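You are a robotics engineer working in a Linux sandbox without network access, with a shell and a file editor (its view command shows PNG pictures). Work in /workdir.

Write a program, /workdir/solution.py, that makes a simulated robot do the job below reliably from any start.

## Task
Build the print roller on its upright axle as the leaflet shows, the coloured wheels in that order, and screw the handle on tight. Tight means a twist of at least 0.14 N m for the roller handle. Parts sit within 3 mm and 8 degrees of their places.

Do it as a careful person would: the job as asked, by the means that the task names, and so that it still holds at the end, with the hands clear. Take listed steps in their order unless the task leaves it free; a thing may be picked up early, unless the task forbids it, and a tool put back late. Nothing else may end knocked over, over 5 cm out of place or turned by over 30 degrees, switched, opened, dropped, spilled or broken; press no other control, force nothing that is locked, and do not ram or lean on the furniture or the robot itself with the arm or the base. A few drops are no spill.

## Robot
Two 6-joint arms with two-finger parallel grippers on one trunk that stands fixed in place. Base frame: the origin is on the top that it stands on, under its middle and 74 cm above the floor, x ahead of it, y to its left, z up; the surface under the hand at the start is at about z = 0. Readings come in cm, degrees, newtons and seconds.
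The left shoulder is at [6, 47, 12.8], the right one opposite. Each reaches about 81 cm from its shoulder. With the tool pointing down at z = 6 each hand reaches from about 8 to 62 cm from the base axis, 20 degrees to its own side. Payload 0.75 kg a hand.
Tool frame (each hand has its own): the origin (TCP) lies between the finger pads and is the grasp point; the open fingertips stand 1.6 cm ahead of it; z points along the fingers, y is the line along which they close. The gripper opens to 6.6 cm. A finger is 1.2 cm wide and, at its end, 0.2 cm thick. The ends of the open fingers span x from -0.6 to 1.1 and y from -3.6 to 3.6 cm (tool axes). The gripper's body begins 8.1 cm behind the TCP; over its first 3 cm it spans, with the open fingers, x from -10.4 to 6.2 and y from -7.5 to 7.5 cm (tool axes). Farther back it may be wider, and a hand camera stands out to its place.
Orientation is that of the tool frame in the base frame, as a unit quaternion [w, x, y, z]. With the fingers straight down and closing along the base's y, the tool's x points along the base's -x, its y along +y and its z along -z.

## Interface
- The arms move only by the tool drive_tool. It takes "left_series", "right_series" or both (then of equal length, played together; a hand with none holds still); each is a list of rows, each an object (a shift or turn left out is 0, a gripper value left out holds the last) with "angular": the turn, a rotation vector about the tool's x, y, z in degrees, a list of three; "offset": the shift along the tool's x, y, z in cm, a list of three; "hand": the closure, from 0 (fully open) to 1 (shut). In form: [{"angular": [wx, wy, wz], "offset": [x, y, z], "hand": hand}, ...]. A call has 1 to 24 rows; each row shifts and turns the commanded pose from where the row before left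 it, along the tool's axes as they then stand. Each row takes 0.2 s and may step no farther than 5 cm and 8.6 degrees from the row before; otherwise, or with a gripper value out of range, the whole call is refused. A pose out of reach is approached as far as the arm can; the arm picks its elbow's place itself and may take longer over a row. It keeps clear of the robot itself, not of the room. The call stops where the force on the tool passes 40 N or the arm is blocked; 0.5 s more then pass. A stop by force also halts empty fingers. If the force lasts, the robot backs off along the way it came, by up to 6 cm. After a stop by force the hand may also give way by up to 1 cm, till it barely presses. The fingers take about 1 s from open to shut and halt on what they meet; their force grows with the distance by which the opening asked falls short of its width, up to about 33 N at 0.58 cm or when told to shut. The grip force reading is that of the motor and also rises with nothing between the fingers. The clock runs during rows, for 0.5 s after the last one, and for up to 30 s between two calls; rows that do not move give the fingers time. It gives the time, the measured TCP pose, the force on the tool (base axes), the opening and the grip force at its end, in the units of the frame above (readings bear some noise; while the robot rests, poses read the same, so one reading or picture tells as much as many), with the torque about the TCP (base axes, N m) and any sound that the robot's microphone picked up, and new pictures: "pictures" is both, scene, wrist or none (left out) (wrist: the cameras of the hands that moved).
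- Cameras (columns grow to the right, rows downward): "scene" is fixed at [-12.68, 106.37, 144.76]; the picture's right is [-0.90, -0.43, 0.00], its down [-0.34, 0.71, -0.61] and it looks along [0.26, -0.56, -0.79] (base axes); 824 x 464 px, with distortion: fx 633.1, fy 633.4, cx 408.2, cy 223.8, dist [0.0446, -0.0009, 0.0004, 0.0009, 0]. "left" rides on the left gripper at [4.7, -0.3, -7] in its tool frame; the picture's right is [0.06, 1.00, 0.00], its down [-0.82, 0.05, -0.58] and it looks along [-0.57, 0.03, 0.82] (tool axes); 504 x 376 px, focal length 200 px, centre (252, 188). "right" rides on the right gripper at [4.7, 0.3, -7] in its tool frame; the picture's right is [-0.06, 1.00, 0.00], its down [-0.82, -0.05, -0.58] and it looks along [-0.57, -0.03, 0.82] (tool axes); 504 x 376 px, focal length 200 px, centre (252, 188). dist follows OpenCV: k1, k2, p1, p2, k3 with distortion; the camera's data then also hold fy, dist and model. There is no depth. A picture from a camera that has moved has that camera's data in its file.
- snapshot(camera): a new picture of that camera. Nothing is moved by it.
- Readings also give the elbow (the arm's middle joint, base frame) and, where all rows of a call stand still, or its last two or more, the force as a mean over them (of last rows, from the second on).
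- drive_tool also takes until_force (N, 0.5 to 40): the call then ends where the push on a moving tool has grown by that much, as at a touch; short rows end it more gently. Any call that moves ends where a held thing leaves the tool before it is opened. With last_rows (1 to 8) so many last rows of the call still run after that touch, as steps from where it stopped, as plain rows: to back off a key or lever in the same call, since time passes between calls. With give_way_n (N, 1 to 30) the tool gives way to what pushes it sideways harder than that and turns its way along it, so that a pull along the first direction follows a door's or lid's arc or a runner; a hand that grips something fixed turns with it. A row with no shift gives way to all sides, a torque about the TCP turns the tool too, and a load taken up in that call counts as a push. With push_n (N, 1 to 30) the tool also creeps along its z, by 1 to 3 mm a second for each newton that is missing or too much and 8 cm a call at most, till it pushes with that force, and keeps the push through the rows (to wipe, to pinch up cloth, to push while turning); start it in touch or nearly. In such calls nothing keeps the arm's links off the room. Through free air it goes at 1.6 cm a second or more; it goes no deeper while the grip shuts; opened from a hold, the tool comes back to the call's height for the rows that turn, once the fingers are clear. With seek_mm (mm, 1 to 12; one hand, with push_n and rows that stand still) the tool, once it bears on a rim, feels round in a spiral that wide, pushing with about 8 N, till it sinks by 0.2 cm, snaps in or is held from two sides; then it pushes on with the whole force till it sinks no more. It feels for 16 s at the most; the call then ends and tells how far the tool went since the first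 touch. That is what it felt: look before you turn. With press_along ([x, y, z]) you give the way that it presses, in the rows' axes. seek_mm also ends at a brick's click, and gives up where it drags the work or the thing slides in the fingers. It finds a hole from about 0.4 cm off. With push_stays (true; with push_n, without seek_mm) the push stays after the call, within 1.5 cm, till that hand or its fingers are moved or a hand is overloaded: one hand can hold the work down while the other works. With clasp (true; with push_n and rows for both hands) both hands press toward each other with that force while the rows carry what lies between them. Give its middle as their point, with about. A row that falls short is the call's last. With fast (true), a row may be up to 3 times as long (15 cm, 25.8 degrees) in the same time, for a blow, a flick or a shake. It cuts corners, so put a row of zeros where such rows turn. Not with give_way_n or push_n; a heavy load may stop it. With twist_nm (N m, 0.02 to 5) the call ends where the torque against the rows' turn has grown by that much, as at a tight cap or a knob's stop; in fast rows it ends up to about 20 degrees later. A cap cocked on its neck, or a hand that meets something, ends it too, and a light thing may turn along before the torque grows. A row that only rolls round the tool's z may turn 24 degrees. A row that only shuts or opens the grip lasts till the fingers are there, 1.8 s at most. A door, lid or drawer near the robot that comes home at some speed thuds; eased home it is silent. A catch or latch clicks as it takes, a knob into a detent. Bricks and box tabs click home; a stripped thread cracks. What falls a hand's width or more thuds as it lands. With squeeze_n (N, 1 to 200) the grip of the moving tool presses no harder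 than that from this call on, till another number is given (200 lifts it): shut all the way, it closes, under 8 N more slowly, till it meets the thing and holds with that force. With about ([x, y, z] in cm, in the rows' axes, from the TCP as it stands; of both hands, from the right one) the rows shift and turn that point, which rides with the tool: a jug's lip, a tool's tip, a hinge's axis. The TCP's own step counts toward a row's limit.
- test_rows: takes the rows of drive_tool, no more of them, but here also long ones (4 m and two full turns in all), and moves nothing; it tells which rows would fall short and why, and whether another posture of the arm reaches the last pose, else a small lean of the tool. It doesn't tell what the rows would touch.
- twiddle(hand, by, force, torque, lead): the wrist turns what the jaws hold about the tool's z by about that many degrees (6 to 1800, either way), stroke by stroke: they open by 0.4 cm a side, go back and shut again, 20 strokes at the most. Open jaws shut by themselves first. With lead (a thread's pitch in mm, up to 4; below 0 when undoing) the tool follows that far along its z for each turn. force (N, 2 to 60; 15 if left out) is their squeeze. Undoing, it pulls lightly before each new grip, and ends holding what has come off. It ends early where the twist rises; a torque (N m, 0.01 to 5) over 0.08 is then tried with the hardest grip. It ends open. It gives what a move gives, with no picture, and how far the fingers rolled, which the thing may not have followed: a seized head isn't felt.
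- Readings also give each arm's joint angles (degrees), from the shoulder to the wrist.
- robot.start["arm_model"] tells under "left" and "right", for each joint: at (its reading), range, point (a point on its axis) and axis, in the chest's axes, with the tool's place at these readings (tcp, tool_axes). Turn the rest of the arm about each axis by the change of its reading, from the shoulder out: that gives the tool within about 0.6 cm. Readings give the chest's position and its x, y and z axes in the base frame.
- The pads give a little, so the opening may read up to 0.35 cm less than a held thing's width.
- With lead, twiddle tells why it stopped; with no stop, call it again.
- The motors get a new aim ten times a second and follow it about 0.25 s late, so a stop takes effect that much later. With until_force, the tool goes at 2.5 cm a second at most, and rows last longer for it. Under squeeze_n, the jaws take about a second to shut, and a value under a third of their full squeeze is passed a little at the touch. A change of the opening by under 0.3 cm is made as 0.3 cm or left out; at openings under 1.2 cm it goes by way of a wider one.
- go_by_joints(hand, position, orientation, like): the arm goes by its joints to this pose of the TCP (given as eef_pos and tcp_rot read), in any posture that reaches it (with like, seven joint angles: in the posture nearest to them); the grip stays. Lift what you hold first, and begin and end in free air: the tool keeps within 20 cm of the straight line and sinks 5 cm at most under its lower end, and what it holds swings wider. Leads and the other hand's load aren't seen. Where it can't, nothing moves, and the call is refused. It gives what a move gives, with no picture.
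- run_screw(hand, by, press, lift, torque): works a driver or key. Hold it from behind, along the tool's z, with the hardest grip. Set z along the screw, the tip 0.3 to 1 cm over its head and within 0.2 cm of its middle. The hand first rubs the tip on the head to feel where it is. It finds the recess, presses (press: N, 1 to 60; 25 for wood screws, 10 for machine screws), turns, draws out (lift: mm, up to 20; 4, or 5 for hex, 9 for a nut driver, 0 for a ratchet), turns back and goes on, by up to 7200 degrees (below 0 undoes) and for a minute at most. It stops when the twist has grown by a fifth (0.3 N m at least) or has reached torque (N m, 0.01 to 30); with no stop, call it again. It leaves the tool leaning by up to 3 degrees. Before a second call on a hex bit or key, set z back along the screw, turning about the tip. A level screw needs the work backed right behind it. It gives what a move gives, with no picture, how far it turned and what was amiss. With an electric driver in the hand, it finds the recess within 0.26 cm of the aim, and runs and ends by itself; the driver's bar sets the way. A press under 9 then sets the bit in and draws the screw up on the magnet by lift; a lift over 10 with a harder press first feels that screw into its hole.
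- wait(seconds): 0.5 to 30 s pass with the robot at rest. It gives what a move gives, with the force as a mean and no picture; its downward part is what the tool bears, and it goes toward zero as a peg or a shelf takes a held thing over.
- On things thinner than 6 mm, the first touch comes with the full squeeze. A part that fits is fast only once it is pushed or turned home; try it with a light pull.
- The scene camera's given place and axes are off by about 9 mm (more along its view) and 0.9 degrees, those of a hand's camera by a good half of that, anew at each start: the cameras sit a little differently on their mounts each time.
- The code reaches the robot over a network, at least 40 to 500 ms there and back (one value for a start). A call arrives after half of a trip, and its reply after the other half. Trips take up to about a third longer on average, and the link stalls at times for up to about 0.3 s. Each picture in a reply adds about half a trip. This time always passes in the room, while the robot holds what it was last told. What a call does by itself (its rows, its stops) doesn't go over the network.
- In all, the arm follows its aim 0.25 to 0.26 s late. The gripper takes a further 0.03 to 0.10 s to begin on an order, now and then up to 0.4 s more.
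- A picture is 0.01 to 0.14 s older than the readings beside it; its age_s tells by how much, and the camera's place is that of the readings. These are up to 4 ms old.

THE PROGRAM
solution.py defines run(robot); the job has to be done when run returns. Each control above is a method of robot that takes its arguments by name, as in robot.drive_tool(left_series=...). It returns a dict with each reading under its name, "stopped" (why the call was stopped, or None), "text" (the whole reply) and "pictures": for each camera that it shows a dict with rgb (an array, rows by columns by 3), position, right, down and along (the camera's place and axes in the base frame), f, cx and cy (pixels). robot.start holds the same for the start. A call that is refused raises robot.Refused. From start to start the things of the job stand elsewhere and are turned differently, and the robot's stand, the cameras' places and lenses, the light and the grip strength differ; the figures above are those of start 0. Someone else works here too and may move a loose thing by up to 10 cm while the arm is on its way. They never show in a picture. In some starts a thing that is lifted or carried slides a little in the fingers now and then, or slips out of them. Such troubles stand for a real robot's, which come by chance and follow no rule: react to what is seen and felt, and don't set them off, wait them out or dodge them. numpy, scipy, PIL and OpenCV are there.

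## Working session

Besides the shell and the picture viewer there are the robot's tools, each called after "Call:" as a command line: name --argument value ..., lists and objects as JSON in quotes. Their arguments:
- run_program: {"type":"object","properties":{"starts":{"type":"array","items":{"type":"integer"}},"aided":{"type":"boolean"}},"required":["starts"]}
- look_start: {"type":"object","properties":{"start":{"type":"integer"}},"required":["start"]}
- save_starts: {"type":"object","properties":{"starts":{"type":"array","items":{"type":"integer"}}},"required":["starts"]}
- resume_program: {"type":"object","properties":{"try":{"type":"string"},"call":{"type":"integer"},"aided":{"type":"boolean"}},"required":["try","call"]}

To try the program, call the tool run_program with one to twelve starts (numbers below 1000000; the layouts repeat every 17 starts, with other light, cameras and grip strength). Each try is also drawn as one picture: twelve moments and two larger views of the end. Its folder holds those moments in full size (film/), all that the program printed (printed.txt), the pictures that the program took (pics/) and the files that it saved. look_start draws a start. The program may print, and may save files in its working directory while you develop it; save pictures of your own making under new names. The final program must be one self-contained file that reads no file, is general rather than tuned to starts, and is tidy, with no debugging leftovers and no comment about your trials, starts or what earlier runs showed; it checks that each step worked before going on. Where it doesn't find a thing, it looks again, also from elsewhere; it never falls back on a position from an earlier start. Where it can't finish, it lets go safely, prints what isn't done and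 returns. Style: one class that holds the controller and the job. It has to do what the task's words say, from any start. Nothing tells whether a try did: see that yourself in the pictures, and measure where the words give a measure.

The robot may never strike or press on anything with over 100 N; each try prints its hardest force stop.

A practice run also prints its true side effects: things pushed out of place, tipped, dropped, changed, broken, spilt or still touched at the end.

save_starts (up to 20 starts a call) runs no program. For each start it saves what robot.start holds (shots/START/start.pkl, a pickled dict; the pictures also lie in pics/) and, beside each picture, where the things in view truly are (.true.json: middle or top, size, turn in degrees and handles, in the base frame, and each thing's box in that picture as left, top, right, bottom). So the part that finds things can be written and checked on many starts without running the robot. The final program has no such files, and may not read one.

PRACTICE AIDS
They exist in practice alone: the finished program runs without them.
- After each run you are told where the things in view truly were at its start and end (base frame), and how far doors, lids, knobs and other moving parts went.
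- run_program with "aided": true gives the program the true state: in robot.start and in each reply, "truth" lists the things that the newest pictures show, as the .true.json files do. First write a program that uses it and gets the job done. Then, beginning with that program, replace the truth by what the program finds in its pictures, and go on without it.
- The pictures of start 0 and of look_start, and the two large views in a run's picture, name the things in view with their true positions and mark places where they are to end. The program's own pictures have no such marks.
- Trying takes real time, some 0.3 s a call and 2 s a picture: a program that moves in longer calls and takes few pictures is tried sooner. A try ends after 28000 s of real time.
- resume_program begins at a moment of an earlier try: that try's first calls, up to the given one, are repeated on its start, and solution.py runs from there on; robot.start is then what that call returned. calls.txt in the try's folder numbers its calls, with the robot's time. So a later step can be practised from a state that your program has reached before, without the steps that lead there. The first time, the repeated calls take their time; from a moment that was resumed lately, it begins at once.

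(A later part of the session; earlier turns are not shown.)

Call:
run_program --starts '[500,501,502,503,504,505,506,507,508,509,510,511]'

```text
start 500: the program ran to its end; ended at 872 s after 413 calls; force stops 0; side effects: none; picture: runs/036_start500/film.png
truly, at the start (base frame, cm): dot print wheel middle [22.6, 12.7, 0.8], turned -112.0 degrees; spacer middle [22.9, 21.9, 0.5], turned -36.0 degrees; leaf print wheel middle [46.8, 55.7, 0.8], turned 83.0 degrees; spacer middle [31.0, 25.5, 0.5], turned -134.0 degrees; bar print wheel middle [29.0, 2.7, 0.8], turned -66.0 degrees; spacer middle [23.7, 51.7, 0.5], turned 30.0 degrees; diamond print wheel middle [38.5, 10.2, 0.8], turned 29.0 degrees; end disc middle [47.7, -8.6, 0.5], turned -90.0 degrees; roller handle middle [34.9, -19.6, 1.3], turned 80.0 degrees; roller axle middle [31.0, 13.0, 9.6], turned -90.0 degrees; leaflet middle [61.6, 31.3, 13.3], turned -89.0 degrees
truly, at the end (base frame, cm): dot print wheel middle [31.0, 13.0, 7.9], turned -96.0 degrees; spacer middle [31.0, 13.0, 11.6], turned -96.0 degrees; leaf print wheel middle [31.0, 13.0, 10.4], turned -6.0 degrees; spacer middle [31.0, 13.0, 9.1], turned -96.0 degrees; bar print wheel middle [31.0, 13.0, 12.9], turned -96.0 degrees; spacer middle [31.0, 13.0, 14.1], turned -96.0 degrees; diamond print wheel middle [31.0, 13.0, 15.3], turned -97.0 degrees; end disc middle [31.0, 13.0, 16.6], turned -3.0 degrees; roller handle middle [31.0, 13.0, 19.9], turned 87.0 degrees; roller axle middle [31.0, 13.0, 9.6], turned -94.0 degrees; leaflet middle [61.6, 31.3, 13.3], turned -89.0 degrees
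The roller is built and its handle is tight.

start 501: the program ran to its end; ended at 838 s after 354 calls; force stops 0; side effects: none; picture: runs/036_start501/film.png
truly, at the start (base frame, cm): dot print wheel middle [43.5, -11.8, 0.8], turned 6.0 degrees; spacer middle [20.3, 22.3, 0.5], turned -97.0 degrees; leaf print wheel middle [15.7, 9.3, 0.8], turned -12.0 degrees; spacer middle [29.8, 35.7, 0.5], turned -49.0 degrees; bar print wheel middle [33.0, -6.8, 0.8], turned -94.0 degrees; spacer middle [28.5, 21.3, 0.5], turned 68.0 degrees; diamond print wheel middle [37.8, 4.6, 0.8], turned 91.0 degrees; end disc middle [8.1, -10.6, 0.5], turned -141.0 degrees; roller handle middle [22.0, -10.0, 1.3], turned 62.0 degrees; roller axle middle [26.0, 3.0, 9.6], turned -90.0 degrees; leaflet middle [55.7, 28.6, 13.3], turned -82.0 degrees
truly, at the end (base frame, cm): dot print wheel middle [26.0, 3.0, 7.9], turned 86.0 degrees; leaf print wheel middle [26.0, 3.0, 10.4], turned -4.0 degrees; bar print wheel middle [26.0, 3.0, 12.9], turned 177.0 degrees; diamond print wheel middle [26.0, 3.0, 15.3], turned -6.0 degrees; end disc middle [26.0, 3.0, 16.6], turned 177.0 degrees; roller handle middle [26.0, 3.0, 19.9], turned -34.0 degrees; leaflet middle [55.7, 28.6, 13.3], turned -82.0 degrees; roller axle middle [26.0, 3.0, 9.6], turned -94.0 degrees
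The roller is built and its handle is tight.

start 502: the program ran to its end; ended at 761 s after 351 calls; force stops 0; side effects: none; picture: runs/036_start502/film.png
truly, at the start (base frame, cm): dot print wheel middle [41.3, -26.2, 0.8], turned -62.0 degrees; spacer middle [32.5, 37.9, 0.5], turned -61.0 degrees; leaf print wheel middle [28.2, 27.0, 0.8], turned -41.0 degrees; spacer middle [21.4, 43.8, 0.5], turned -16.0 degrees; bar print wheel middle [33.5, -4.7, 0.8], turned -56.0 degrees; spacer middle [24.0, 50.7, 0.5], turned 79.0 degrees; diamond print wheel middle [37.1, 26.3, 0.8], turned -118.0 degrees; end disc middle [20.1, -7.9, 0.5], turned 157.0 degrees; roller handle middle [43.2, 6.4, 1.3], turned -119.0 degrees; roller axle middle [26.0, 8.0, 9.6], turned -90.0 degrees; leaflet middle [59.3, 19.8, 13.3], turned -94.0 degrees
truly, at the end (base frame, cm): dot print wheel middle [26.0, 8.0, 7.9], turned -5.0 degrees; spacer middle [26.0, 8.0, 9.1], turned 175.0 degrees; leaf print wheel middle [26.0, 8.0, 10.4], turned 175.0 degrees; spacer middle [26.0, 8.0, 14.1], turned 85.0 degrees; bar print wheel middle [26.0, 8.0, 12.9], turned -95.0 degrees; spacer middle [26.0, 8.0, 11.6], turned 85.0 degrees; diamond print wheel middle [26.0, 8.0, 15.3], turned 85.0 degrees; end disc middle [26.0, 8.0, 16.6], turned 85.0 degrees; roller handle middle [26.0, 8.0, 19.9], turned -35.0 degrees; roller axle middle [26.0, 8.0, 9.6], turned -94.0 degrees; leaflet middle [59.3, 19.8, 13.3], turned -94.0 degrees
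The roller is built and its handle is tight.

start 503: the program ran to its end; ended at 771 s after 339 calls; force stops 0; side effects: none; picture: runs/036_start503/film.png
truly, at the start (base frame, cm): dot print wheel middle [32.4, 7.4, 0.8], turned 150.0 degrees; spacer middle [20.3, 17.1, 0.5], turned -48.0 degrees; leaf print wheel middle [30.3, 30.0, 0.8], turned 73.0 degrees; spacer middle [45.7, 11.9, 0.5], turned -2.0 degrees; bar print wheel middle [26.6, -13.4, 0.8], turned 110.0 degrees; spacer middle [39.1, 19.8, 0.5], turned 169.0 degrees; diamond print wheel middle [40.6, -4.3, 0.8], turned 84.0 degrees; end disc middle [14.6, -10.9, 0.5], turned -98.0 degrees; roller handle middle [36.4, -12.6, 1.3], turned -32.0 degrees; roller axle middle [31.0, -2.0, 9.6], turned -90.0 degrees; leaflet middle [63.1, 22.0, 13.3], turned -100.0 degrees
truly, at the end (base frame, cm): dot print wheel middle [31.0, -2.0, 7.9], turned 88.0 degrees; spacer middle [31.0, -2.0, 14.1], turned 83.0 degrees; leaf print wheel middle [31.0, -2.0, 10.4], turned -5.0 degrees; spacer middle [31.0, -2.0, 11.6], turned -95.0 degrees; bar print wheel middle [31.0, -2.0, 12.9], turned -5.0 degrees; spacer middle [31.0, -2.0, 9.1], turned -95.0 degrees; diamond print wheel middle [31.0, -2.0, 15.3], turned 84.0 degrees; end disc middle [31.0, -2.0, 16.6], turned 174.0 degrees; roller handle middle [31.0, -2.0, 19.9], turned 87.0 degrees
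The roller is built and its handle is tight.

start 504: the program ran to its end; ended at 877 s after 359 calls; force stops 0; side effects: none; picture: runs/036_start504/film.png
truly, at the start (base frame, cm): dot print wheel middle [21.3, 2.3, 0.8], turned -100.0 degrees; spacer middle [5.0, 13.9, 0.5], turned -169.0 degrees; leaf print wheel middle [36.0, -2.9, 0.8], turned 140.0 degrees; spacer middle [25.5, 20.8, 0.5], turned -172.0 degrees; bar print wheel middle [36.1, -17.7, 0.8], turned 19.0 degrees; spacer middle [27.9, 7.7, 0.5], turned -177.0 degrees; diamond print wheel middle [10.7, -5.3, 0.8], turned -147.0 degrees; end disc middle [9.8, -33.9, 0.5], turned 141.0 degrees; roller handle middle [11.8, -15.2, 1.3], turned 133.0 degrees; roller axle middle [26.0, -7.0, 9.6], turned -90.0 degrees; leaflet middle [58.0, 8.4, 13.3], turned -74.0 degrees
truly, at the end (base frame, cm): dot print wheel middle [26.0, -7.0, 7.9], turned -94.0 degrees; spacer middle [26.0, -7.0, 14.1], turned -94.0 degrees; leaf print wheel middle [26.0, -7.0, 10.4], turned 176.0 degrees; bar print wheel middle [26.0, -7.0, 12.9], turned 86.0 degrees; diamond print wheel middle [26.0, -7.0, 15.3], turned 85.0 degrees; end disc middle [26.0, -7.0, 16.6], turned 176.0 degrees; roller handle middle [26.0, -7.0, 19.9], turned 146.0 degrees; roller axle middle [26.0, -7.0, 9.6], turned -94.0 degrees
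The roller is built and its handle is tight.

start 505: the program ran to its end; ended at 728 s after 325 calls; force stops 0; side effects: none; picture: runs/036_start505/film.png
truly, at the start (base frame, cm): dot print wheel middle [24.2, -1.7, 0.8], turned -24.0 degrees; spacer middle [38.4, -10.2, 0.5], turned -1.0 degrees; leaf print wheel middle [14.4, 20.8, 0.8], turned -88.0 degrees; spacer middle [41.4, 7.2, 0.5], turned -49.0 degrees; bar print wheel middle [39.0, -19.0, 0.8], turned 115.0 degrees; spacer middle [33.6, 27.7, 0.5], turned -103.0 degrees; diamond print wheel middle [17.8, -16.6, 0.8], turned 16.0 degrees; end disc middle [41.8, -3.6, 0.5], turned -45.0 degrees; roller handle middle [19.2, -23.5, 1.3], turned 6.0 degrees; roller axle middle [31.0, -12.0, 9.6], turned -90.0 degrees
truly, at the end (base frame, cm): dot print wheel middle [31.0, -12.0, 7.9], turned 176.0 degrees; leaf print wheel middle [31.0, -12.0, 10.4], turned -5.0 degrees; bar print wheel middle [31.0, -12.0, 12.9], turned 85.0 degrees; spacer middle [31.0, -12.0, 14.1], turned 85.0 degrees; diamond print wheel middle [31.0, -12.0, 15.3], turned -95.0 degrees; end disc middle [31.0, -12.0, 16.6], turned 175.0 degrees; roller handle middle [31.0, -12.0, 19.9], turned 86.0 degrees; roller axle middle [31.0, -12.0, 9.6], turned -94.0 degrees
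The roller is built and its handle is tight.

start 506: the program ran to its end; ended at 932 s after 409 calls; force stops 0; side effects: none; picture: runs/036_start506/film.png
truly, at the start (base frame, cm): dot print wheel middle [13.3, -25.0, 0.8], turned -62.0 degrees; spacer middle [26.3, 1.2, 0.5], turned 102.0 degrees; leaf print wheel middle [38.6, 7.3, 0.8], turned -97.0 degrees; spacer middle [37.6, 16.4, 0.5], turned -19.0 degrees; bar print wheel middle [13.9, 5.6, 0.8], turned -32.0 degrees; spacer middle [41.7, 42.3, 0.5], turned 44.0 degrees; diamond print wheel middle [32.3, 24.8, 0.8], turned 26.0 degrees; end disc middle [32.7, -18.4, 0.5], turned -74.0 degrees; roller handle middle [49.0, 3.0, 1.3], turned -53.0 degrees; roller axle middle [31.0, 8.0, 9.6], turned -90.0 degrees; leaflet middle [57.2, 31.6, 13.3], turned -93.0 degrees
truly, at the end (base frame, cm): dot print wheel middle [31.0, 8.0, 7.9], turned 177.0 degrees; leaf print wheel middle [31.0, 8.0, 10.4], turned -4.0 degrees; bar print wheel middle [31.0, 8.0, 12.9], turned 86.0 degrees; diamond print wheel middle [31.0, 8.0, 15.3], turned -4.0 degrees; end disc middle [31.0, 8.0, 16.6], turned 88.0 degrees; roller handle middle [31.0, 8.0, 19.9], turned 86.0 degrees; leaflet middle [57.2, 31.6, 13.3], turned -93.0 degrees; roller axle middle [31.0, 8.0, 9.6], turned -93.0 degrees
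The roller is built and its handle is tight.

start 507: the program ran to its end; ended at 745 s after 333 calls; force stops 0; side effects: none; picture: runs/036_start507/film.png
truly, at the start (base frame, cm): dot print wheel middle [51.5, -21.9, 0.8], turned 159.0 degrees; spacer middle [34.2, 13.4, 0.5], turned 29.0 degrees; leaf print wheel middle [16.8, -3.4, 0.8], turned 124.0 degrees; spacer middle [20.5, 27.1, 0.5], turned -133.0 degrees; bar print wheel middle [5.5, -23.4, 0.8], turned -142.0 degrees; spacer middle [25.6, 13.0, 0.5], turned -151.0 degrees; diamond print wheel middle [45.0, -2.1, 0.8], turned 56.0 degrees; end disc middle [21.6, -27.3, 0.5], turned 156.0 degrees; roller handle middle [34.4, -20.4, 1.3], turned -121.0 degrees; roller axle middle [31.0, -2.0, 9.6], turned -90.0 degrees
truly, at the end (base frame, cm): dot print wheel middle [31.0, -2.0, 7.9], turned 175.0 degrees; leaf print wheel middle [31.0, -2.0, 10.4], turned 84.0 degrees; spacer middle [31.0, -2.0, 14.1], turned 174.0 degrees; bar print wheel middle [31.0, -2.0, 12.9], turned 84.0 degrees; diamond print wheel middle [31.0, -2.0, 15.3], turned 84.0 degrees; end disc middle [31.0, -2.0, 16.6], turned 174.0 degrees; roller handle middle [31.0, -2.0, 19.9], turned 87.0 degrees
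The roller is built and its handle is tight.

start 508: the program ran to its end; ended at 929 s after 364 calls; force stops 0; side effects: none; picture: runs/036_start508/film.png
truly, at the start (base frame, cm): dot print wheel middle [18.0, -5.8, 0.8], turned 45.0 degrees; spacer middle [40.8, 27.8, 0.5], turned 9.0 degrees; leaf print wheel middle [26.1, 15.5, 0.8], turned -104.0 degrees; spacer middle [26.2, 43.2, 0.5], turned 103.0 degrees; bar print wheel middle [30.0, -26.8, 0.8], turned 25.0 degrees; spacer middle [41.8, 2.0, 0.5], turned -69.0 degrees; diamond print wheel middle [32.4, 33.2, 0.8], turned -49.0 degrees; end disc middle [19.2, 7.2, 0.5], turned 110.0 degrees; roller handle middle [40.2, -4.9, 1.3], turned -19.0 degrees; roller axle middle [31.0, 3.0, 9.6], turned -90.0 degrees; leaflet middle [61.2, 27.4, 13.3], turned -92.0 degrees
truly, at the end (base frame, cm): dot print wheel middle [31.0, 3.0, 7.9], turned -3.0 degrees; leaf print wheel middle [31.0, 3.0, 10.4], turned -94.0 degrees; bar print wheel middle [31.0, 3.0, 12.9], turned 87.0 degrees; diamond print wheel middle [31.0, 3.0, 15.3], turned -94.0 degrees; end disc middle [31.0, 3.0, 16.6], turned 176.0 degrees; roller handle middle [31.0, 3.0, 19.9], turned -33.0 degrees; leaflet middle [61.2, 27.4, 13.3], turned -92.0 degrees
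The roller is built and its handle is tight.

start 509: the program ran to its end; ended at 754 s after 323 calls; force stops 0; side effects: none; picture: runs/036_start509/film.png
truly, at the start (base frame, cm): dot print wheel middle [40.3, -29.8, 0.8], turned -20.0 degrees; spacer middle [13.3, 29.6, 0.5], turned -148.0 degrees; leaf print wheel middle [38.1, 27.5, 0.8], turned 125.0 degrees; spacer middle [24.1, 11.8, 0.5], turned -25.0 degrees; bar print wheel middle [20.5, -6.0, 0.8], turned 88.0 degrees; spacer middle [27.8, 39.4, 0.5], turned 122.0 degrees; diamond print wheel middle [34.3, -5.9, 0.8], turned -59.0 degrees; end disc middle [30.2, 18.7, 0.5], turned -65.0 degrees; roller handle middle [55.3, -23.8, 1.3], turned -148.0 degrees; roller axle middle [31.0, 8.0, 9.6], turned -90.0 degrees
truly, at the end (base frame, cm): dot print wheel middle [31.0, 8.0, 7.9], turned -94.0 degrees; leaf print wheel middle [31.0, 8.0, 10.4], turned 86.0 degrees; bar print wheel middle [31.0, 8.0, 12.9], turned 176.0 degrees; diamond print wheel middle [31.0, 8.0, 15.3], turned -95.0 degrees; end disc middle [31.0, 8.0, 16.6], turned -5.0 degrees; roller handle middle [31.0, 8.0, 19.9], turned 146.0 degrees; leaflet middle [60.9, 31.5, 13.3], turned -91.0 degrees
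The roller is built and its handle is tight.

start 510: the program ran to its end; ended at 772 s after 351 calls; force stops 0; side effects: none; picture: runs/036_start510/film.png
truly, at the start (base frame, cm): dot print wheel middle [44.9, 6.3, 0.8], turned 152.0 degrees; spacer middle [41.6, 25.5, 0.5], turned -69.0 degrees; leaf print wheel middle [29.6, 38.0, 0.8], turned -53.0 degrees; spacer middle [26.3, 17.6, 0.5], turned 174.0 degrees; bar print wheel middle [23.6, -2.3, 0.8], turned -66.0 degrees; spacer middle [26.6, 25.5, 0.5], turned -61.0 degrees; diamond print wheel middle [43.8, 16.3, 0.8], turned -66.0 degrees; end disc middle [17.7, -16.6, 0.5], turned 27.0 degrees; roller handle middle [36.9, -9.1, 1.3], turned -56.0 degrees; roller axle middle [31.0, 3.0, 9.6], turned -90.0 degrees; leaflet middle [66.2, 20.8, 13.3], turned -97.0 degrees
truly, at the end (base frame, cm): dot print wheel middle [31.0, 3.0, 7.9], turned -95.0 degrees; leaf print wheel middle [31.0, 3.0, 10.4], turned -95.0 degrees; bar print wheel middle [31.0, 3.0, 12.9], turned -94.0 degrees; diamond print wheel middle [31.0, 3.0, 15.3], turned -97.0 degrees; end disc middle [31.0, 3.0, 16.6], turned -94.0 degrees; roller handle middle [31.0, 3.0, 19.9], turned -35.0 degrees
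The roller is built and its handle is tight.

start 511: the program ran to its end; ended at 848 s after 355 calls; force stops 0; side effects: none; picture: runs/036_start511/film.png
truly, at the start (base frame, cm): dot print wheel middle [21.2, -12.4, 0.8], turned 91.0 degrees; spacer middle [16.9, 25.9, 0.5], turned -165.0 degrees; leaf print wheel middle [21.5, 4.7, 0.8], turned -64.0 degrees; spacer middle [19.3, 15.9, 0.5], turned -74.0 degrees; bar print wheel middle [42.1, -4.6, 0.8], turned 40.0 degrees; spacer middle [44.4, 15.4, 0.5], turned 174.0 degrees; diamond print wheel middle [41.8, 32.7, 0.8], turned -151.0 degrees; end disc middle [44.7, -20.9, 0.5], turned -62.0 degrees; roller handle middle [36.2, -16.5, 1.3], turned -145.0 degrees; roller axle middle [31.0, 8.0, 9.6], turned -90.0 degrees; leaflet middle [61.9, 31.1, 13.3], turned -94.0 degrees
truly, at the end (base frame, cm): dot print wheel middle [31.0, 8.0, 7.9], turned -5.0 degrees; spacer middle [31.0, 8.0, 11.6], turned -5.0 degrees; leaf print wheel middle [31.0, 8.0, 10.4], turned -5.0 degrees; spacer middle [31.0, 8.0, 14.1], turned -5.0 degrees; bar print wheel middle [31.0, 8.0, 12.9], turned 85.0 degrees; spacer middle [31.0, 8.0, 9.1], turned 175.0 degrees; diamond print wheel middle [31.0, 8.0, 15.3], turned 175.0 degrees; end disc middle [31.0, 8.0, 16.6], turned -5.0 degrees; roller handle middle [31.0, 8.0, 19.9], turned 145.0 degrees; roller axle middle [31.0, 8.0, 9.6], turned -94.0 degrees; leaflet middle [61.9, 31.1, 13.3], turned -94.0 degrees
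The roller is built and its handle is tight.
```

```bash
cd /workdir && cp solution.py /tmp/solution_final_candidate.py && sed -n 420,800p solution.py
```

```text
        """How far points lie outside the leaflet and the space behind it."""
        if self.leaflet is None:
            return np.full(points.shape[:-1], np.inf)
        x, y, z = np.moveaxis(place(np.linalg.inv(self.leaflet.pose), points), -1, 0)
        sin, cos = np.sin(np.radians(LEAFLET_LEAN)), np.cos(np.radians(LEAFLET_LEAN))
        return np.max([abs(x) - LEAFLET_WIDTH / 2, z * sin - y * cos, z - LEAFLET_HEIGHT * cos], axis=0)

    def clearance(self, hand, joints, opening, posts, load=None):
        """The least gap between the arm, with what it holds, and the things around it, at each set of joints."""
        fingers = FINGER_BALLS + (0, opening / 2, 0, 0)
        balls = np.r_[BODY_BALLS, fingers, fingers * (1, -1, 1, 1)]
        if load:
            radius, height = SIZES[load.kind]
            if load.kind == "handle":
                middles, size = [(0, 0, z) for z in (-1.5, 0, 1.5)], radius
            else:
                middles, size = arc(radius - height / 2, 0, 10)[:, :3], height / 2
            balls = np.r_[balls, np.c_[place(load.grip, middles), np.full(len(middles), size)]]
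        forearm = place(arm_frames(hand, joints)[0], [(0, 0, z) for z in (0, 8, 16, 24)])
        points = np.concatenate([forearm, place(self.tool(hand, joints), balls[:, :3])], axis=-2)
        radii = np.r_[np.full(4, 4.5), balls[:, 3]]
        over_table = (points[..., 2] - radii)[..., :4 + len(BODY_BALLS)].min(axis=-1)
        return np.minimum((self.room_at(points, posts) - radii).min(axis=-1), over_table)

    def strain(self, hand, tools, opening, posts):
        """A cost for each tool pose that grows near joint limits and obstacles, and is endless at them."""
        joints = self.joints_for(hand, tools)
        margin, gap = self.joint_margin(hand, joints), self.clearance(hand, joints, opening, posts)
        cost = np.maximum(0, 1 - margin / 14) ** 2 + np.maximum(0, 1.2 - gap / 2) ** 2 + (joints[..., 3] / 90) ** 2
        return np.where((margin > 0) & (gap > 0.15), cost, np.inf)

    def route(self, hand, goal, opening, then=()):
        """A clear path of joints to a tool pose, from which the poses after it are in reach; or None."""
        arm, posts = self.arms[hand], np.r_[self.posts(), [(0, 0, 200, 2.0)]]
        ends = np.array([arm.joints, self.joints_for(hand, goal)])
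        gaps, tools = self.clearance(hand, ends, opening, posts, arm.load), self.tool(hand, ends)

        def clear(path):
            """Whether it keeps 2 cm off everything, or less only near an end that is itself closer."""
            away = np.linalg.norm(self.tool(hand, path)[:, None, :3, 3] - tools[:, :3, 3], axis=2)
            wanted = np.minimum(2.0, (np.minimum(gaps - 0.2, 0.75 * gaps) + 0.1 * away).min(axis=1))
            return (self.clearance(hand, path, opening, posts, arm.load) > wanted).all()

        for scatter in (0, 2, 4):
            firsts, lasts = ([[]] + [[via] for via in self.vias(hand, tool, scatter) if clear(np.linspace(end, via, 9))]
                             for end, tool in zip(ends, tools))
            paths = [self.through([ends[0], *first, *last, ends[1]]) for first, last in product(firsts, lasts)]
            for path in islice(filter(clear, sorted(paths, key=len)), 2):
                samples = path[::-len(path) // 16][::-1]
                if self.in_reach(hand, [*samples, *(self.joints_for(hand, pose) for pose in then)]):
                    return path
        return None

    def vias(self, hand, tool, scatter):
        """Joints that a path may pass on its way to or from a tool pose: above it, and scattered by so many rows."""
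        inward = np.r_[SHOULDER[hand][:2] - tool[:2, 3], 0] / np.linalg.norm(SHOULDER[hand][:2] - tool[:2, 3])
        moves = [pull * inward + (0, 0, max(0, height - tool[2, 3]))
                 for height, pull in ((14, 0), (24, 0), (24, 7), (28, 0), (28, 14), (24, -7))]
        vias = self.joints_for(hand, shift(*np.transpose(moves)) @ tool).repeat(7 if scatter else 1, axis=0)
        vias += scatter * JOINT_PACE * self.random.normal(size=vias.shape)
        return vias[self.joint_margin(hand, vias) > 0]

    def through(self, corners):
        """A path of joints through these, with one set for each row."""
        marks = np.r_[0, np.cumsum(np.linalg.norm(np.diff(corners, axis=0) / JOINT_PACE, axis=1) + 1e-6)]
        along = self.eased(marks[-1] + 1) * marks[-1]
        return np.transpose([np.interp(along, marks, joint) for joint in np.transpose(corners)])

    def in_reach(self, hand, path):
        """Whether the robot would take the arm through these joints without meeting itself."""
        poses = np.array([self.arms[hand].aim, *arm_frames(hand, np.array(path))[1]])
        rows = [{"angular": step[:3].tolist(), "offset": step[3:].tolist()}
                for step in step_between(poses[:-1], poses[1:])]
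        text = self.robot.test_rows(**{f"{hand}_series": rows})["text"]
        return "fall short" not in text

    def travel(self, hand, path, opening=None):
        """Follows a route and gives a view from its end."""
        self.arms[hand].parked = False
        return self.follow(hand, path, opening, look=True)

    @staticmethod
    def station(hand, x, y, z, yaw, pitch):
        """A pose that is given for the left hand, or its mirror image for the right one."""
        return downward((x, y * SIDE[hand], z), yaw * SIDE[hand], pitch)

    def park(self, hand):
        arm = self.arms[hand]
        if not arm.parked:
            path = self.route(hand, self.station(hand, *PARKED), arm.opening)
            if path is None:
                raise Trouble(f"the {hand} arm finds no way back")
            self.follow(hand, path)
            arm.parked = True

    # ---- Pictures ----

    def take_view(self, hand, picture):
        """A hand camera's picture with its colour masks, its slopes and the area that the fingers leave free."""
        rgb = cv2.GaussianBlur(picture["rgb"].astype(np.float32), (0, 0), 0.7)
        red, green, blue = np.moveaxis(np.log(rgb + 8), -1, 0)
        tones = np.dstack([red - green, blue - green, green])
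        wood = cv2.inRange(tones, (0.08, -0.7, 4.0), (0.5, -0.15, 6.0)) > 0
        if wood.mean() > 0.03:
            self.arms[hand].wood = np.median(tones[wood], axis=0)
        tones -= self.arms[hand].wood
        tones = np.dstack([tones, tones[..., 0] + tones[..., 1] / 2])
        opponent = cv2.transform(rgb, np.array([[0.33, 0.33, 0.33], [0.9, -0.9, 0], [0, -0.9, 0.9]]))
        view = Record(hand=hand, joints=self.arms[hand].joints, opening=self.arms[hand].opening, rgb=rgb, tones=tones,
                      focal=picture["f"], centre=np.array([picture["cx"], picture["cy"]]) - 0.5,
                      masks={kind: cv2.inRange(tones, *zip(*ranges)) for kind, ranges in COLOURS.items()},
                      slopes=[cv2.Sobel(opponent, -1, dx, 1 - dx, scale=1 / 8) for dx in (1, 0)])
        self.mask_fingers(view)
        return view

    def mask_fingers(self, view):
        view.free = view.unhidden = np.zeros(view.rgb.shape[:2], np.uint8)
        view.free[3:-3, 3:-3] = 255
        to_camera = np.linalg.inv(self.mount(view.hand))
        for side in (1, -1):
            corners, backs = (self.pixels(view, place(to_camera, p)) for p in self.finger_corners(side, view.opening))
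            ends = corners + 900 * (backs - corners) / np.linalg.norm(backs - corners, axis=1, keepdims=True)
            wedge = np.int32([*corners, *ends[::-1]])
            cv2.fillPoly(view.free, [wedge], 0)
            cv2.polylines(view.free, [wedge], True, 0, 5)

    @staticmethod
    def finger_corners(side, opening):
        """The two corners of a fingertip and a point on the edge behind each, in the tool frame."""
        corners = np.array([[x, opening / 2 + 0.02, TIP_Z] for x in (TIP_FAR, TIP_NEAR)])
        return corners * (1, side, 1), (corners + 2 * np.array([FAR_EDGE, NEAR_EDGE])) * (1, side, 1)

    @staticmethod
    def pixels(view, points):
        """Where points of the camera's frame lie in its picture."""
        return view.centre + view.focal * points[..., :2] / np.maximum(points[..., 2:], 1e-3)

    @staticmethod
    def sample(image, pixels):
        grid = np.clip(pixels, -9, 9999).astype(np.float32).reshape(-1, pixels.shape[-2], 2)
        return cv2.remap(image, grid, None, cv2.INTER_LINEAR).reshape(pixels.shape[:-1] + image.shape[2:])

    def camera(self, view):
        return self.tool(view.hand, view.joints) @ self.mount(view.hand)

    def project(self, view, points):
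        return self.pixels(view, place(np.linalg.inv(self.camera(view)), points))

    def point_at(self, view, pixel, height):
        """The point at this height that a pixel shows; a ray that never comes down gives a far one."""
        camera = self.camera(view)
        ray = camera[:3, :3] @ np.r_[(pixel - view.centre) / view.focal, 1]
        return camera[:3, 3] + ray * (height - camera[2, 3]) / min(ray[2], -1e-3)

    # ---- Fitting shapes to pictures ----

    @staticmethod
    def shape(kind, eye):
        """What an eye sees of a thing: its edges, and spots inside and outside its colour."""
        toward, none = heading(eye), np.empty((0, 6))
        if kind == "leaflet":
            lean, half = turn("x", 90 - LEAFLET_LEAN), LEAFLET_WIDTH / 2
            corners = place(lean, [(-half, LEAFLET_HEIGHT, 0), (-half, 0, 0), (half, 0, 0), (half, LEAFLET_HEIGHT, 0)])
            margin = [(x, y, 0) for x in (-19, -11.5, -8.5, -1.5, 1.5, 8.5, 19.7) for y in (1.6, 10.5)]
            drawn = [(x, y, 0) for x, y in WHEEL_PANELS] + list(arc(1.8, 0, 6)[:, :3] + (*TOP_VIEW_PANEL, 0))
            table = [(x, -1.5, 0) for x in (-18, -6, 6, 18)] + [(x * (half + 1.5), 0.5, 0) for x in (-1, -1, 1, 1)]
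            return Record(edges=np.vstack([line(a, b, 12) for a, b in zip(corners, corners[1:])]), colour="spacer",
                          inside=place(lean, margin), outside=np.r_[place(lean, drawn), table])
        if kind == "socket":
            edges = [arc(FLANGE_RADIUS, FLANGE_TOP, 12, toward, 220), arc(SOCKET_RADIUS, SOCKET_TOP, 8, toward, 180)]
            inside = [arc(1.6, FLANGE_TOP, 6, toward, 220), arc(2.4, SOCKET_TOP, 6, toward, 160),
                      arc(SOCKET_RADIUS, 2.0, 6, toward, 120)]
            outside = [arc(4.2, z, 2, toward, 360) for z in (1, 3, 5, 7)] + [arc(4.6, 0, 4, toward, 120)]
            return Record(edges=np.vstack(edges), inside=np.vstack(inside), outside=np.vstack(outside),
                          colour="end disc")
        flanks = [line((x, y, CHAMFER_TOP), (x, y, STUD_TOP)) for x, y, *_ in arc(STUD_RADIUS, 0, 2, toward)]
        if kind == "stud":
            return Record(edges=np.vstack([*flanks, arc(STUD_RADIUS - 0.06, STUD_TOP, 16)]), inside=none, outside=none)
        if kind == "shaft":
            shaft = solid_edges([polygon(SHAFT, z, 4) for z in (SHAFT_TOP - 4, SHAFT_TOP)], eye, 10)
            shaft = shaft[shaft[:, 2] > SHAFT_TOP - 4]
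            crown = arc(STUD_RADIUS - 0.06, STUD_TOP - 0.04, 6, toward + 180, 150)
            far = (shaft[:, 2] == SHAFT_TOP) & (shaft[:, :2] @ eye[:2] < 0)
            return Record(edges=np.vstack([shaft[~far], *flanks, crown]), inside=none, outside=none)
        radius, height = SIZES[kind]
        if kind == "handle":
            half = [polygon(HANDLE_FLATS, height / 2 - HANDLE_BEVEL, 6), polygon(HANDLE_FLATS - 0.33, height / 2, 6)]
            edges = solid_edges([ring * (1, 1, -1) for ring in half[::-1]] + half, eye, 6, creases=False)
            inside = [arc(0.9, z, 6) for z in (-2, 0, 2)]
            outside = [arc(radius + 0.6, z, 2, toward) for z in range(-2, 3)]
            return Record(edges=edges, inside=np.vstack(inside), outside=np.vstack(outside), colour=kind)
        top = np.copysign(height / 2, eye[2])
        corners = polygon(HOLE, top * (1 - DISC_BEVEL / height), 4)
        edges = [arc(radius - DISC_BEVEL, top, 32), arc(radius - DISC_BEVEL, -top, 8, toward, 120)]
        edges += [line(corners[i - 1], corners[i], 7) for i in range(4)]
        outside = [arc(radius + 0.5, top, 8, toward + 180, 200), arc(radius + 0.5, -top, 6, toward, 160)]
        return Record(edges=np.vstack(edges), inside=arc(radius / 2 + 0.5, top, 16), outside=np.vstack(outside),
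                      colour=kind)

    def match(self, view, shape, poses):
        """How well a shape at these poses in the camera's frame lies on edges and colour, and how much is in view."""
        pixels = self.pixels(view, place(poses, shape.edges[:, :3]))
        along = self.pixels(view, place(poses, shape.edges[:, :3] + 0.01 * shape.edges[:, 3:])) - pixels
        along /= np.linalg.norm(along, axis=-1, keepdims=True) + 1e-9
        rightward, downwards = (self.sample(slope, pixels) for slope in view.slopes)
        strength = np.linalg.norm(rightward * along[..., 1:] - downwards * along[..., :1], axis=-1)
        free = self.sample(view.unhidden, pixels) / 255
        edges = 0.3 + np.mean(free * (strength / (strength + 8) - 0.3), axis=-1)
        colour = np.zeros_like(edges)
        for spots, sign in ((shape.inside, 1), (shape.outside, -1)):
            if len(spots):
                pixels = self.pixels(view, place(poses, spots[:, :3]))
                shown = self.sample(view.free, pixels) / 255
                share = self.sample(view.masks[shape.colour], pixels) / 255
                colour += sign * (shown * share).sum(axis=-1) / (shown.sum(axis=-1) + 1)
        return edges, colour, free.mean(axis=-1)

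    def search(self, score, pose, spread, crowd=240):
        """The best pose near this one, by evolving a crowd of steps with the given spread."""
        spread = np.array(spread, float)
        steps = self.random.normal(size=(crowd, 6)) * (spread > 0)
        steps[0] = 0
        for _ in range(3 + 3 * np.count_nonzero(spread)):
            scores = score(pose @ step_pose(steps * spread)) - 0.003 * np.sum(steps ** 2, axis=1)
            best = steps[np.argsort(-scores)[:24]]
            a, b, c = best[self.random.integers(24, size=(3, 176))]
            steps = np.r_[best, a + self.random.uniform(0.1, 0.8, (176, 1)) * (b - c)]
        return pose @ step_pose(best[0] * spread)

    def fit(self, views, kind, pose, spread, crowd=240, axes=None):
        """Fits a thing to views, from a rough pose and the spread of its turn and shift in its own or other axes."""
        offset = np.eye(4) if axes is None else np.linalg.inv(axes) @ pose
        from_cameras = [np.linalg.inv(self.camera(view)) for view in views]
        shapes = [self.shape(kind, np.linalg.inv(back @ pose)[:3, 3]) for back in from_cameras]

        def matches(poses):
            return np.mean([self.match(view, shape, back @ poses) for view, shape, back
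                            in zip(views, shapes, from_cameras)], axis=0)

        def score(poses):
            edges, colour, _ = matches(poses @ offset)
            return edges + 0.4 * colour

        pose = self.search(score, pose @ np.linalg.inv(offset), spread, crowd) @ offset
        edges, colour, shown = matches(pose)
        edges += FAINT_EDGES.get(kind, 0)
        return Record(pose=pose, edges=edges, colour=colour, shown=shown, score=edges + 0.4 * colour)

    # ---- Calibration ----

    def note(self, view, thing, pose, point=(0, 0, 0)):
        """Notes where a view shows a point of a thing that stands still; a thing of None is the tool itself."""
        self.sightings.append(Record(hand=HANDS.index(view.hand), joints=view.joints, thing=thing, point=point,
                                     pixel=self.project(view, place(pose, point)),
                                     lens=Record(focal=view.focal, centre=view.centre)))

    def calibrate(self, tolerance=0.5):
        """Adjusts the arms' errors and the things' places until they explain all sightings."""
        seen = self.sightings
        things = list({id(s.thing): s.thing for s in seen if s.thing}.values())
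        index = np.array([[id(t) for t in things].index(id(s.thing)) if s.thing else -1 for s in seen])
        points = np.array([place(s.thing.pose, s.point) if s.thing else s.point for s in seen])
        hands, joints, pixels = (np.array([getattr(s, name) for s in seen]) for name in ("hand", "joints", "pixel"))

        def residuals(unknowns):
            moves = np.r_[unknowns[30:].reshape(-1, 2), [[0, 0]]]
            moved = np.c_[points[:, :2] + moves[index], points[:, 2], np.ones(len(seen))]
            misses, drifts = np.zeros((len(seen), 2)), []
            for number, hand in enumerate(HANDS):
                self.arms[hand].errors = unknowns[15 * number:15 * number + 15] * ERROR_SIZES
                drifts += list((self.tool(hand, STRAIGHT_AHEAD) - arm_frames(hand, STRAIGHT_AHEAD)[1])[:3, 3] / 0.2)
                own = hands == number
                if own.any():
                    tools = np.where(index[own, None, None] < 0, np.eye(4), self.tool(hand, joints[own]))
                    local = np.linalg.solve(tools @ self.mount(hand), moved[own, :, None])[:, :3, 0]
                    misses[own] = self.pixels(seen[own.argmax()].lens, local) - pixels[own]
            return np.r_[misses.ravel() / tolerance, 0.6 * unknowns[:30], drifts]

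        start = np.r_[np.ravel([self.arms[hand].errors / ERROR_SIZES for hand in HANDS]), np.zeros(2 * len(things))]
        unknowns = least_squares(residuals, start, loss="soft_l1", ftol=1e-5, max_nfev=60).x
        misses = np.hypot(*residuals(unknowns)[:2 * len(seen)].reshape(-1, 2).T)
        for thing, move in zip(things, unknowns[30:].reshape(-1, 2)):
            thing.pose = shift(*move) @ thing.pose
        self.sightings = [s for s, miss in zip(seen, misses) if miss < 5 or not s.thing]
        return misses * tolerance

    def note_fingertips(self, views):
        """Finds the open fingertips in the median of one hand's views, in which the room is blurred away."""
        view = Record(**vars(views[0]))
        grey = np.median([each.tones[..., 2] for each in views], axis=0)
        view.slopes = [40 * cv2.Sobel(np.exp(grey), -1, dx, 1 - dx, scale=1 / 8)[..., None].repeat(3, 2)
                       for dx in (1, 0)]
        view.free = view.unhidden = np.full_like(view.free, 255)
        view.masks = {"finger": np.uint8(grey < -0.5) * 255}
        back = np.linalg.inv(self.mount(view.hand))
        for side in (1, -1):
            corners, backs = self.finger_corners(side, OPENING)
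            middle = corners.mean(axis=0)
            corners, backs = corners - middle, backs - middle
            edges = np.vstack([line(*corners, 12), line(corners[0], backs[0], 12), line(corners[1], backs[1], 12)])
            inside = line(np.zeros(3), backs.mean(axis=0))
            shape = Record(edges=edges, inside=inside, outside=-inside, colour="finger")
            pose = self.search(lambda poses: np.dot((1, 0.4, 0), self.match(view, shape, back @ poses)),
                               shift(*middle), (0, 0, 3, 0.4, 0.4, 0.1), 600)
            self.note(view, None, self.tool(view.hand, view.joints) @ pose @ shift(*-middle), corners[1] + middle)

    # ---- Finding things ----

    @staticmethod
    def rest_poses(kind):
        """The poses in which a part can rest on the table, over the origin."""
        radius, height = SIZES[kind]
        middle, rolls = (HANDLE_FLATS / 2, (0,)) if kind == "handle" else (radius, (0, 22, 45, 68))
        return [shift(z=height / 2)] + [shift(z=middle) @ turn("x", 90) @ turn("z", roll) for roll in rolls]

    def fit_resting(self, views, kind, pose, looseness):
        """Fits a part that can only turn and shift on the table."""
        return self.fit(views, kind, pose, looseness * np.array([0, 0, 40, 0.4, 0.4, 0]), axes=shift(*pose[:3, 3]))

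    def patches(self, view, kind):
        """The middles of the patches that have the colour and the size of such a part, whole and on the table."""
        radius, height = (2.0, HANDLE_FLATS) if kind == "handle" else SIZES[kind]
        body = np.r_[arc(radius, 0, 16), arc(radius, height, 16)][:, :3]
        mask = cv2.medianBlur(view.masks[kind], 3) & view.free
        clear = cv2.erode(view.free, np.ones((3, 3)))
        middles = []
        for contour in cv2.findContours(mask, cv2.RETR_EXTERNAL, cv2.CHAIN_APPROX_NONE)[0]:
            hull = cv2.moments(cv2.convexHull(contour))
            if hull["m00"] < 40 or np.mean(clear[contour[:, 0, 1], contour[:, 0, 0]] == 0) > 0.12:
                continue
            middle = self.point_at(view, np.array([hull["m10"], hull["m01"]]) / hull["m00"], height / 2)
            outline = cv2.convexHull(np.float32(self.project(view, body + (*middle[:2], 0))))
            printed = self.off_leaflet(np.linspace(middle, self.camera(view)[:3, 3], 30)).min() < 0
            on_table = -12 < middle[0] < 75 and abs(middle[1]) < 75 and not printed
            if on_table and 0.5 < hull["m00"] / cv2.contourArea(outline) < 1.6:
                middles.append(middle)
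        return middles

    def clusters(self, views, kind, reach):
        """The patches of all views as groups of (view, middle) that lie together, the largest first."""
        patches = [(view, middle) for view in views for middle in self.patches(view, kind)]
        groups = []
        while patches:
            middles = np.array([middle for _, middle in patches])
            near = np.linalg.norm(middles[:, None] - middles, axis=2) < reach
            members = near[near.sum(axis=1).argmax()]
            groups.append([patch for patch, member in zip(patches, members) if member])
            patches = [patch for patch, member in zip(patches, members) if not member]
        return groups

    def find(self, views, kind):
        """The parts of a kind that these views show on the table, the surest first."""
        parts = []
        for group in self.clusters(views, kind, 2.0):
            middle = np.median([middle for _, middle in group], axis=0)
            nearest = sorted((view for view, _ in group), key=lambda v: np.linalg.norm(self.camera(v)[:3, 3] - middle))
            pixel = self.project(nearest[0], middle)
            facing = turn("z", heading(self.camera(nearest[0])[:3, 3] - middle) + 45)
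            poses = [shift(*self.point_at(nearest[0], pixel, rest[2, 3])[:2]) @ facing @ rest
                     for rest in self.rest_poses(kind)]
            for seen in [nearest[:2]] + [[view] for view in nearest[:3] if len(nearest) > 1]:  # one may be half hidden
                fit = max((self.fit_resting(seen, kind, pose, 1.1) for pose in poses),
                          key=lambda fit: fit.score + 0.06 * upright(fit.pose))
                fit = self.fit_resting(seen, kind, fit.pose, 0.3)
                if kind == "handle" or upright(fit.pose):
                    found = self.convincing(fit)
                else:  # on its edge a disc has its face in the shade, and in a single view the stud looks the same
                    found = len(seen) > 1 and self.plausible(fit) and fit.edges > 0.58
                if found:
                    parts.append(Record(kind=kind, pose=fit.pose, views=nearest, fit=fit))
                    break
        return sorted(parts, key=lambda part: -part.fit.score - 0.1 * len(part.views))

    @staticmethod
    def convincing(fit):
        """Whether a fit is good enough to believe in a part that was not expected there."""
        return fit.edges > 0.48 and fit.colour > 0.72 and fit.shown > 0.5

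    @staticmethod
    def plausible(fit):
        """Whether a fit is good enough to believe in a part that was expected there."""
```

View /workdir/runs/036_start506/film.png

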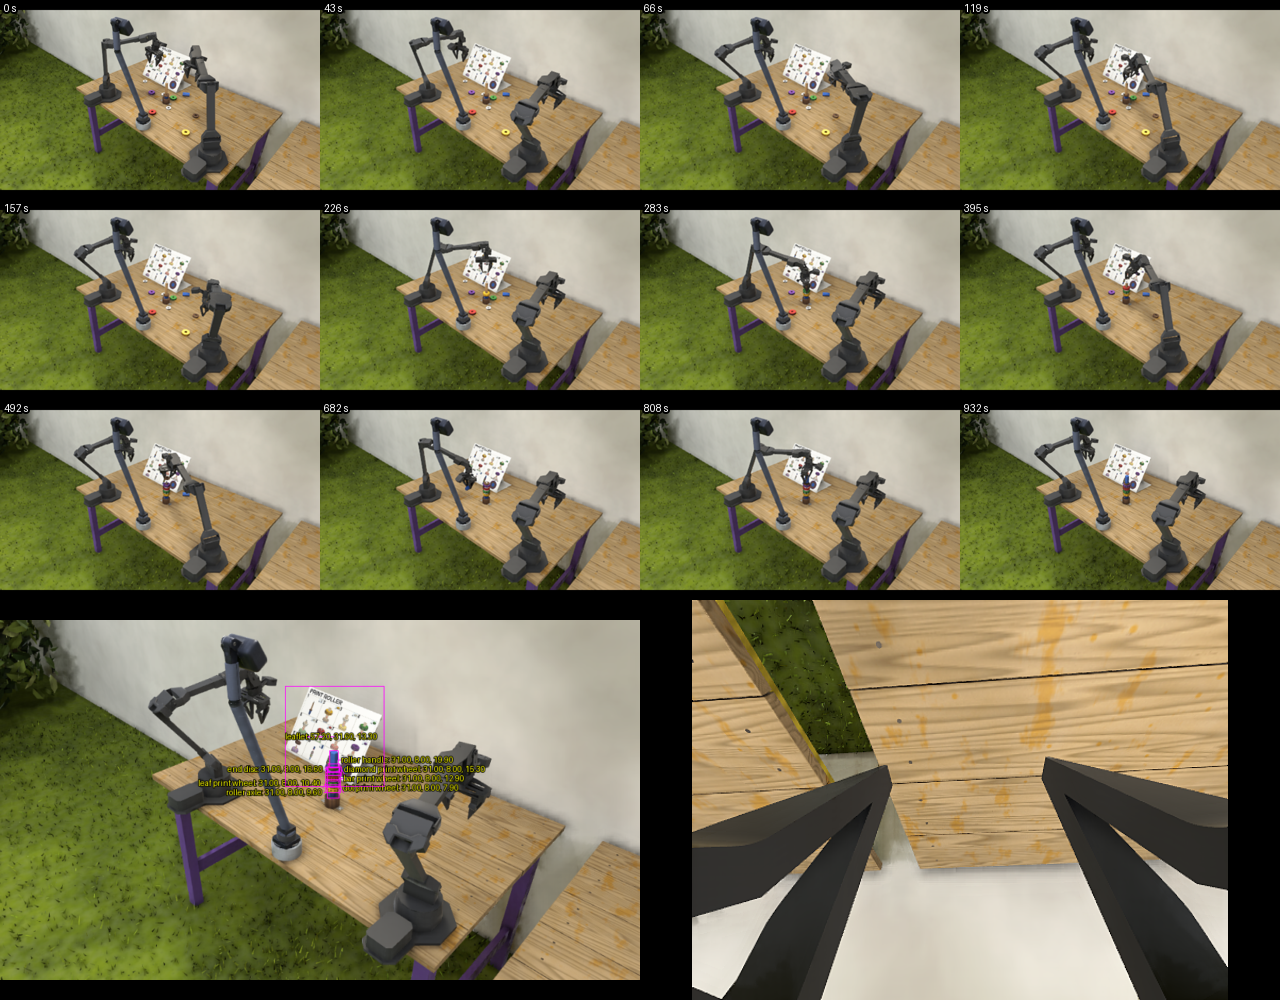

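```bash
cd /workdir && for d in runs/036_*; do echo "== $d"; cat $d/printed.txt; grep -ic "left the tool\|thud\|crack" $d/calls.txt; done; ls runs/036_start500; head -20 runs/036_start500/calls.txt | cut -c1-300
```

```text
== runs/036_start500
The roller is built and its handle is tight.
0
== runs/036_start501
The roller is built and its handle is tight.
0
== runs/036_start502
The roller is built and its handle is tight.
0
== runs/036_start503
The roller is built and its handle is tight.
0
== runs/036_start504
The roller is built and its handle is tight.
0
== runs/036_start505
The roller is built and its handle is tight.
0
== runs/036_start506
The roller is built and its handle is tight.
0
== runs/036_start507
The roller is built and its handle is tight.
0
== runs/036_start508
The roller is built and its handle is tight.
0
== runs/036_start509
The roller is built and its handle is tight.
0
== runs/036_start510
The roller is built and its handle is tight.
0
== runs/036_start511
The roller is built and its handle is tight.
0
calls.txt
film
film.png
pics
printed.txt
solution.py
1 0.1 s test_rows
2 3.2 s drive_tool
3 3.4 s test_rows
4 7.4 s drive_tool
5 7.7 s test_rows
6 13.2 s drive_tool
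7 14.2 s drive_tool
8 14.4 s test_rows
9 19.1 s drive_tool
10 19.4 s test_rows
11 23.4 s drive_tool
12 23.7 s test_rows
13 28.7 s drive_tool
14 29.0 s test_rows
15 32.9 s drive_tool
16 33.1 s test_rows
17 38.0 s drive_tool
18 38.3 s test_rows
19 43.7 s drive_tool
20 47.6 s drive_tool
```

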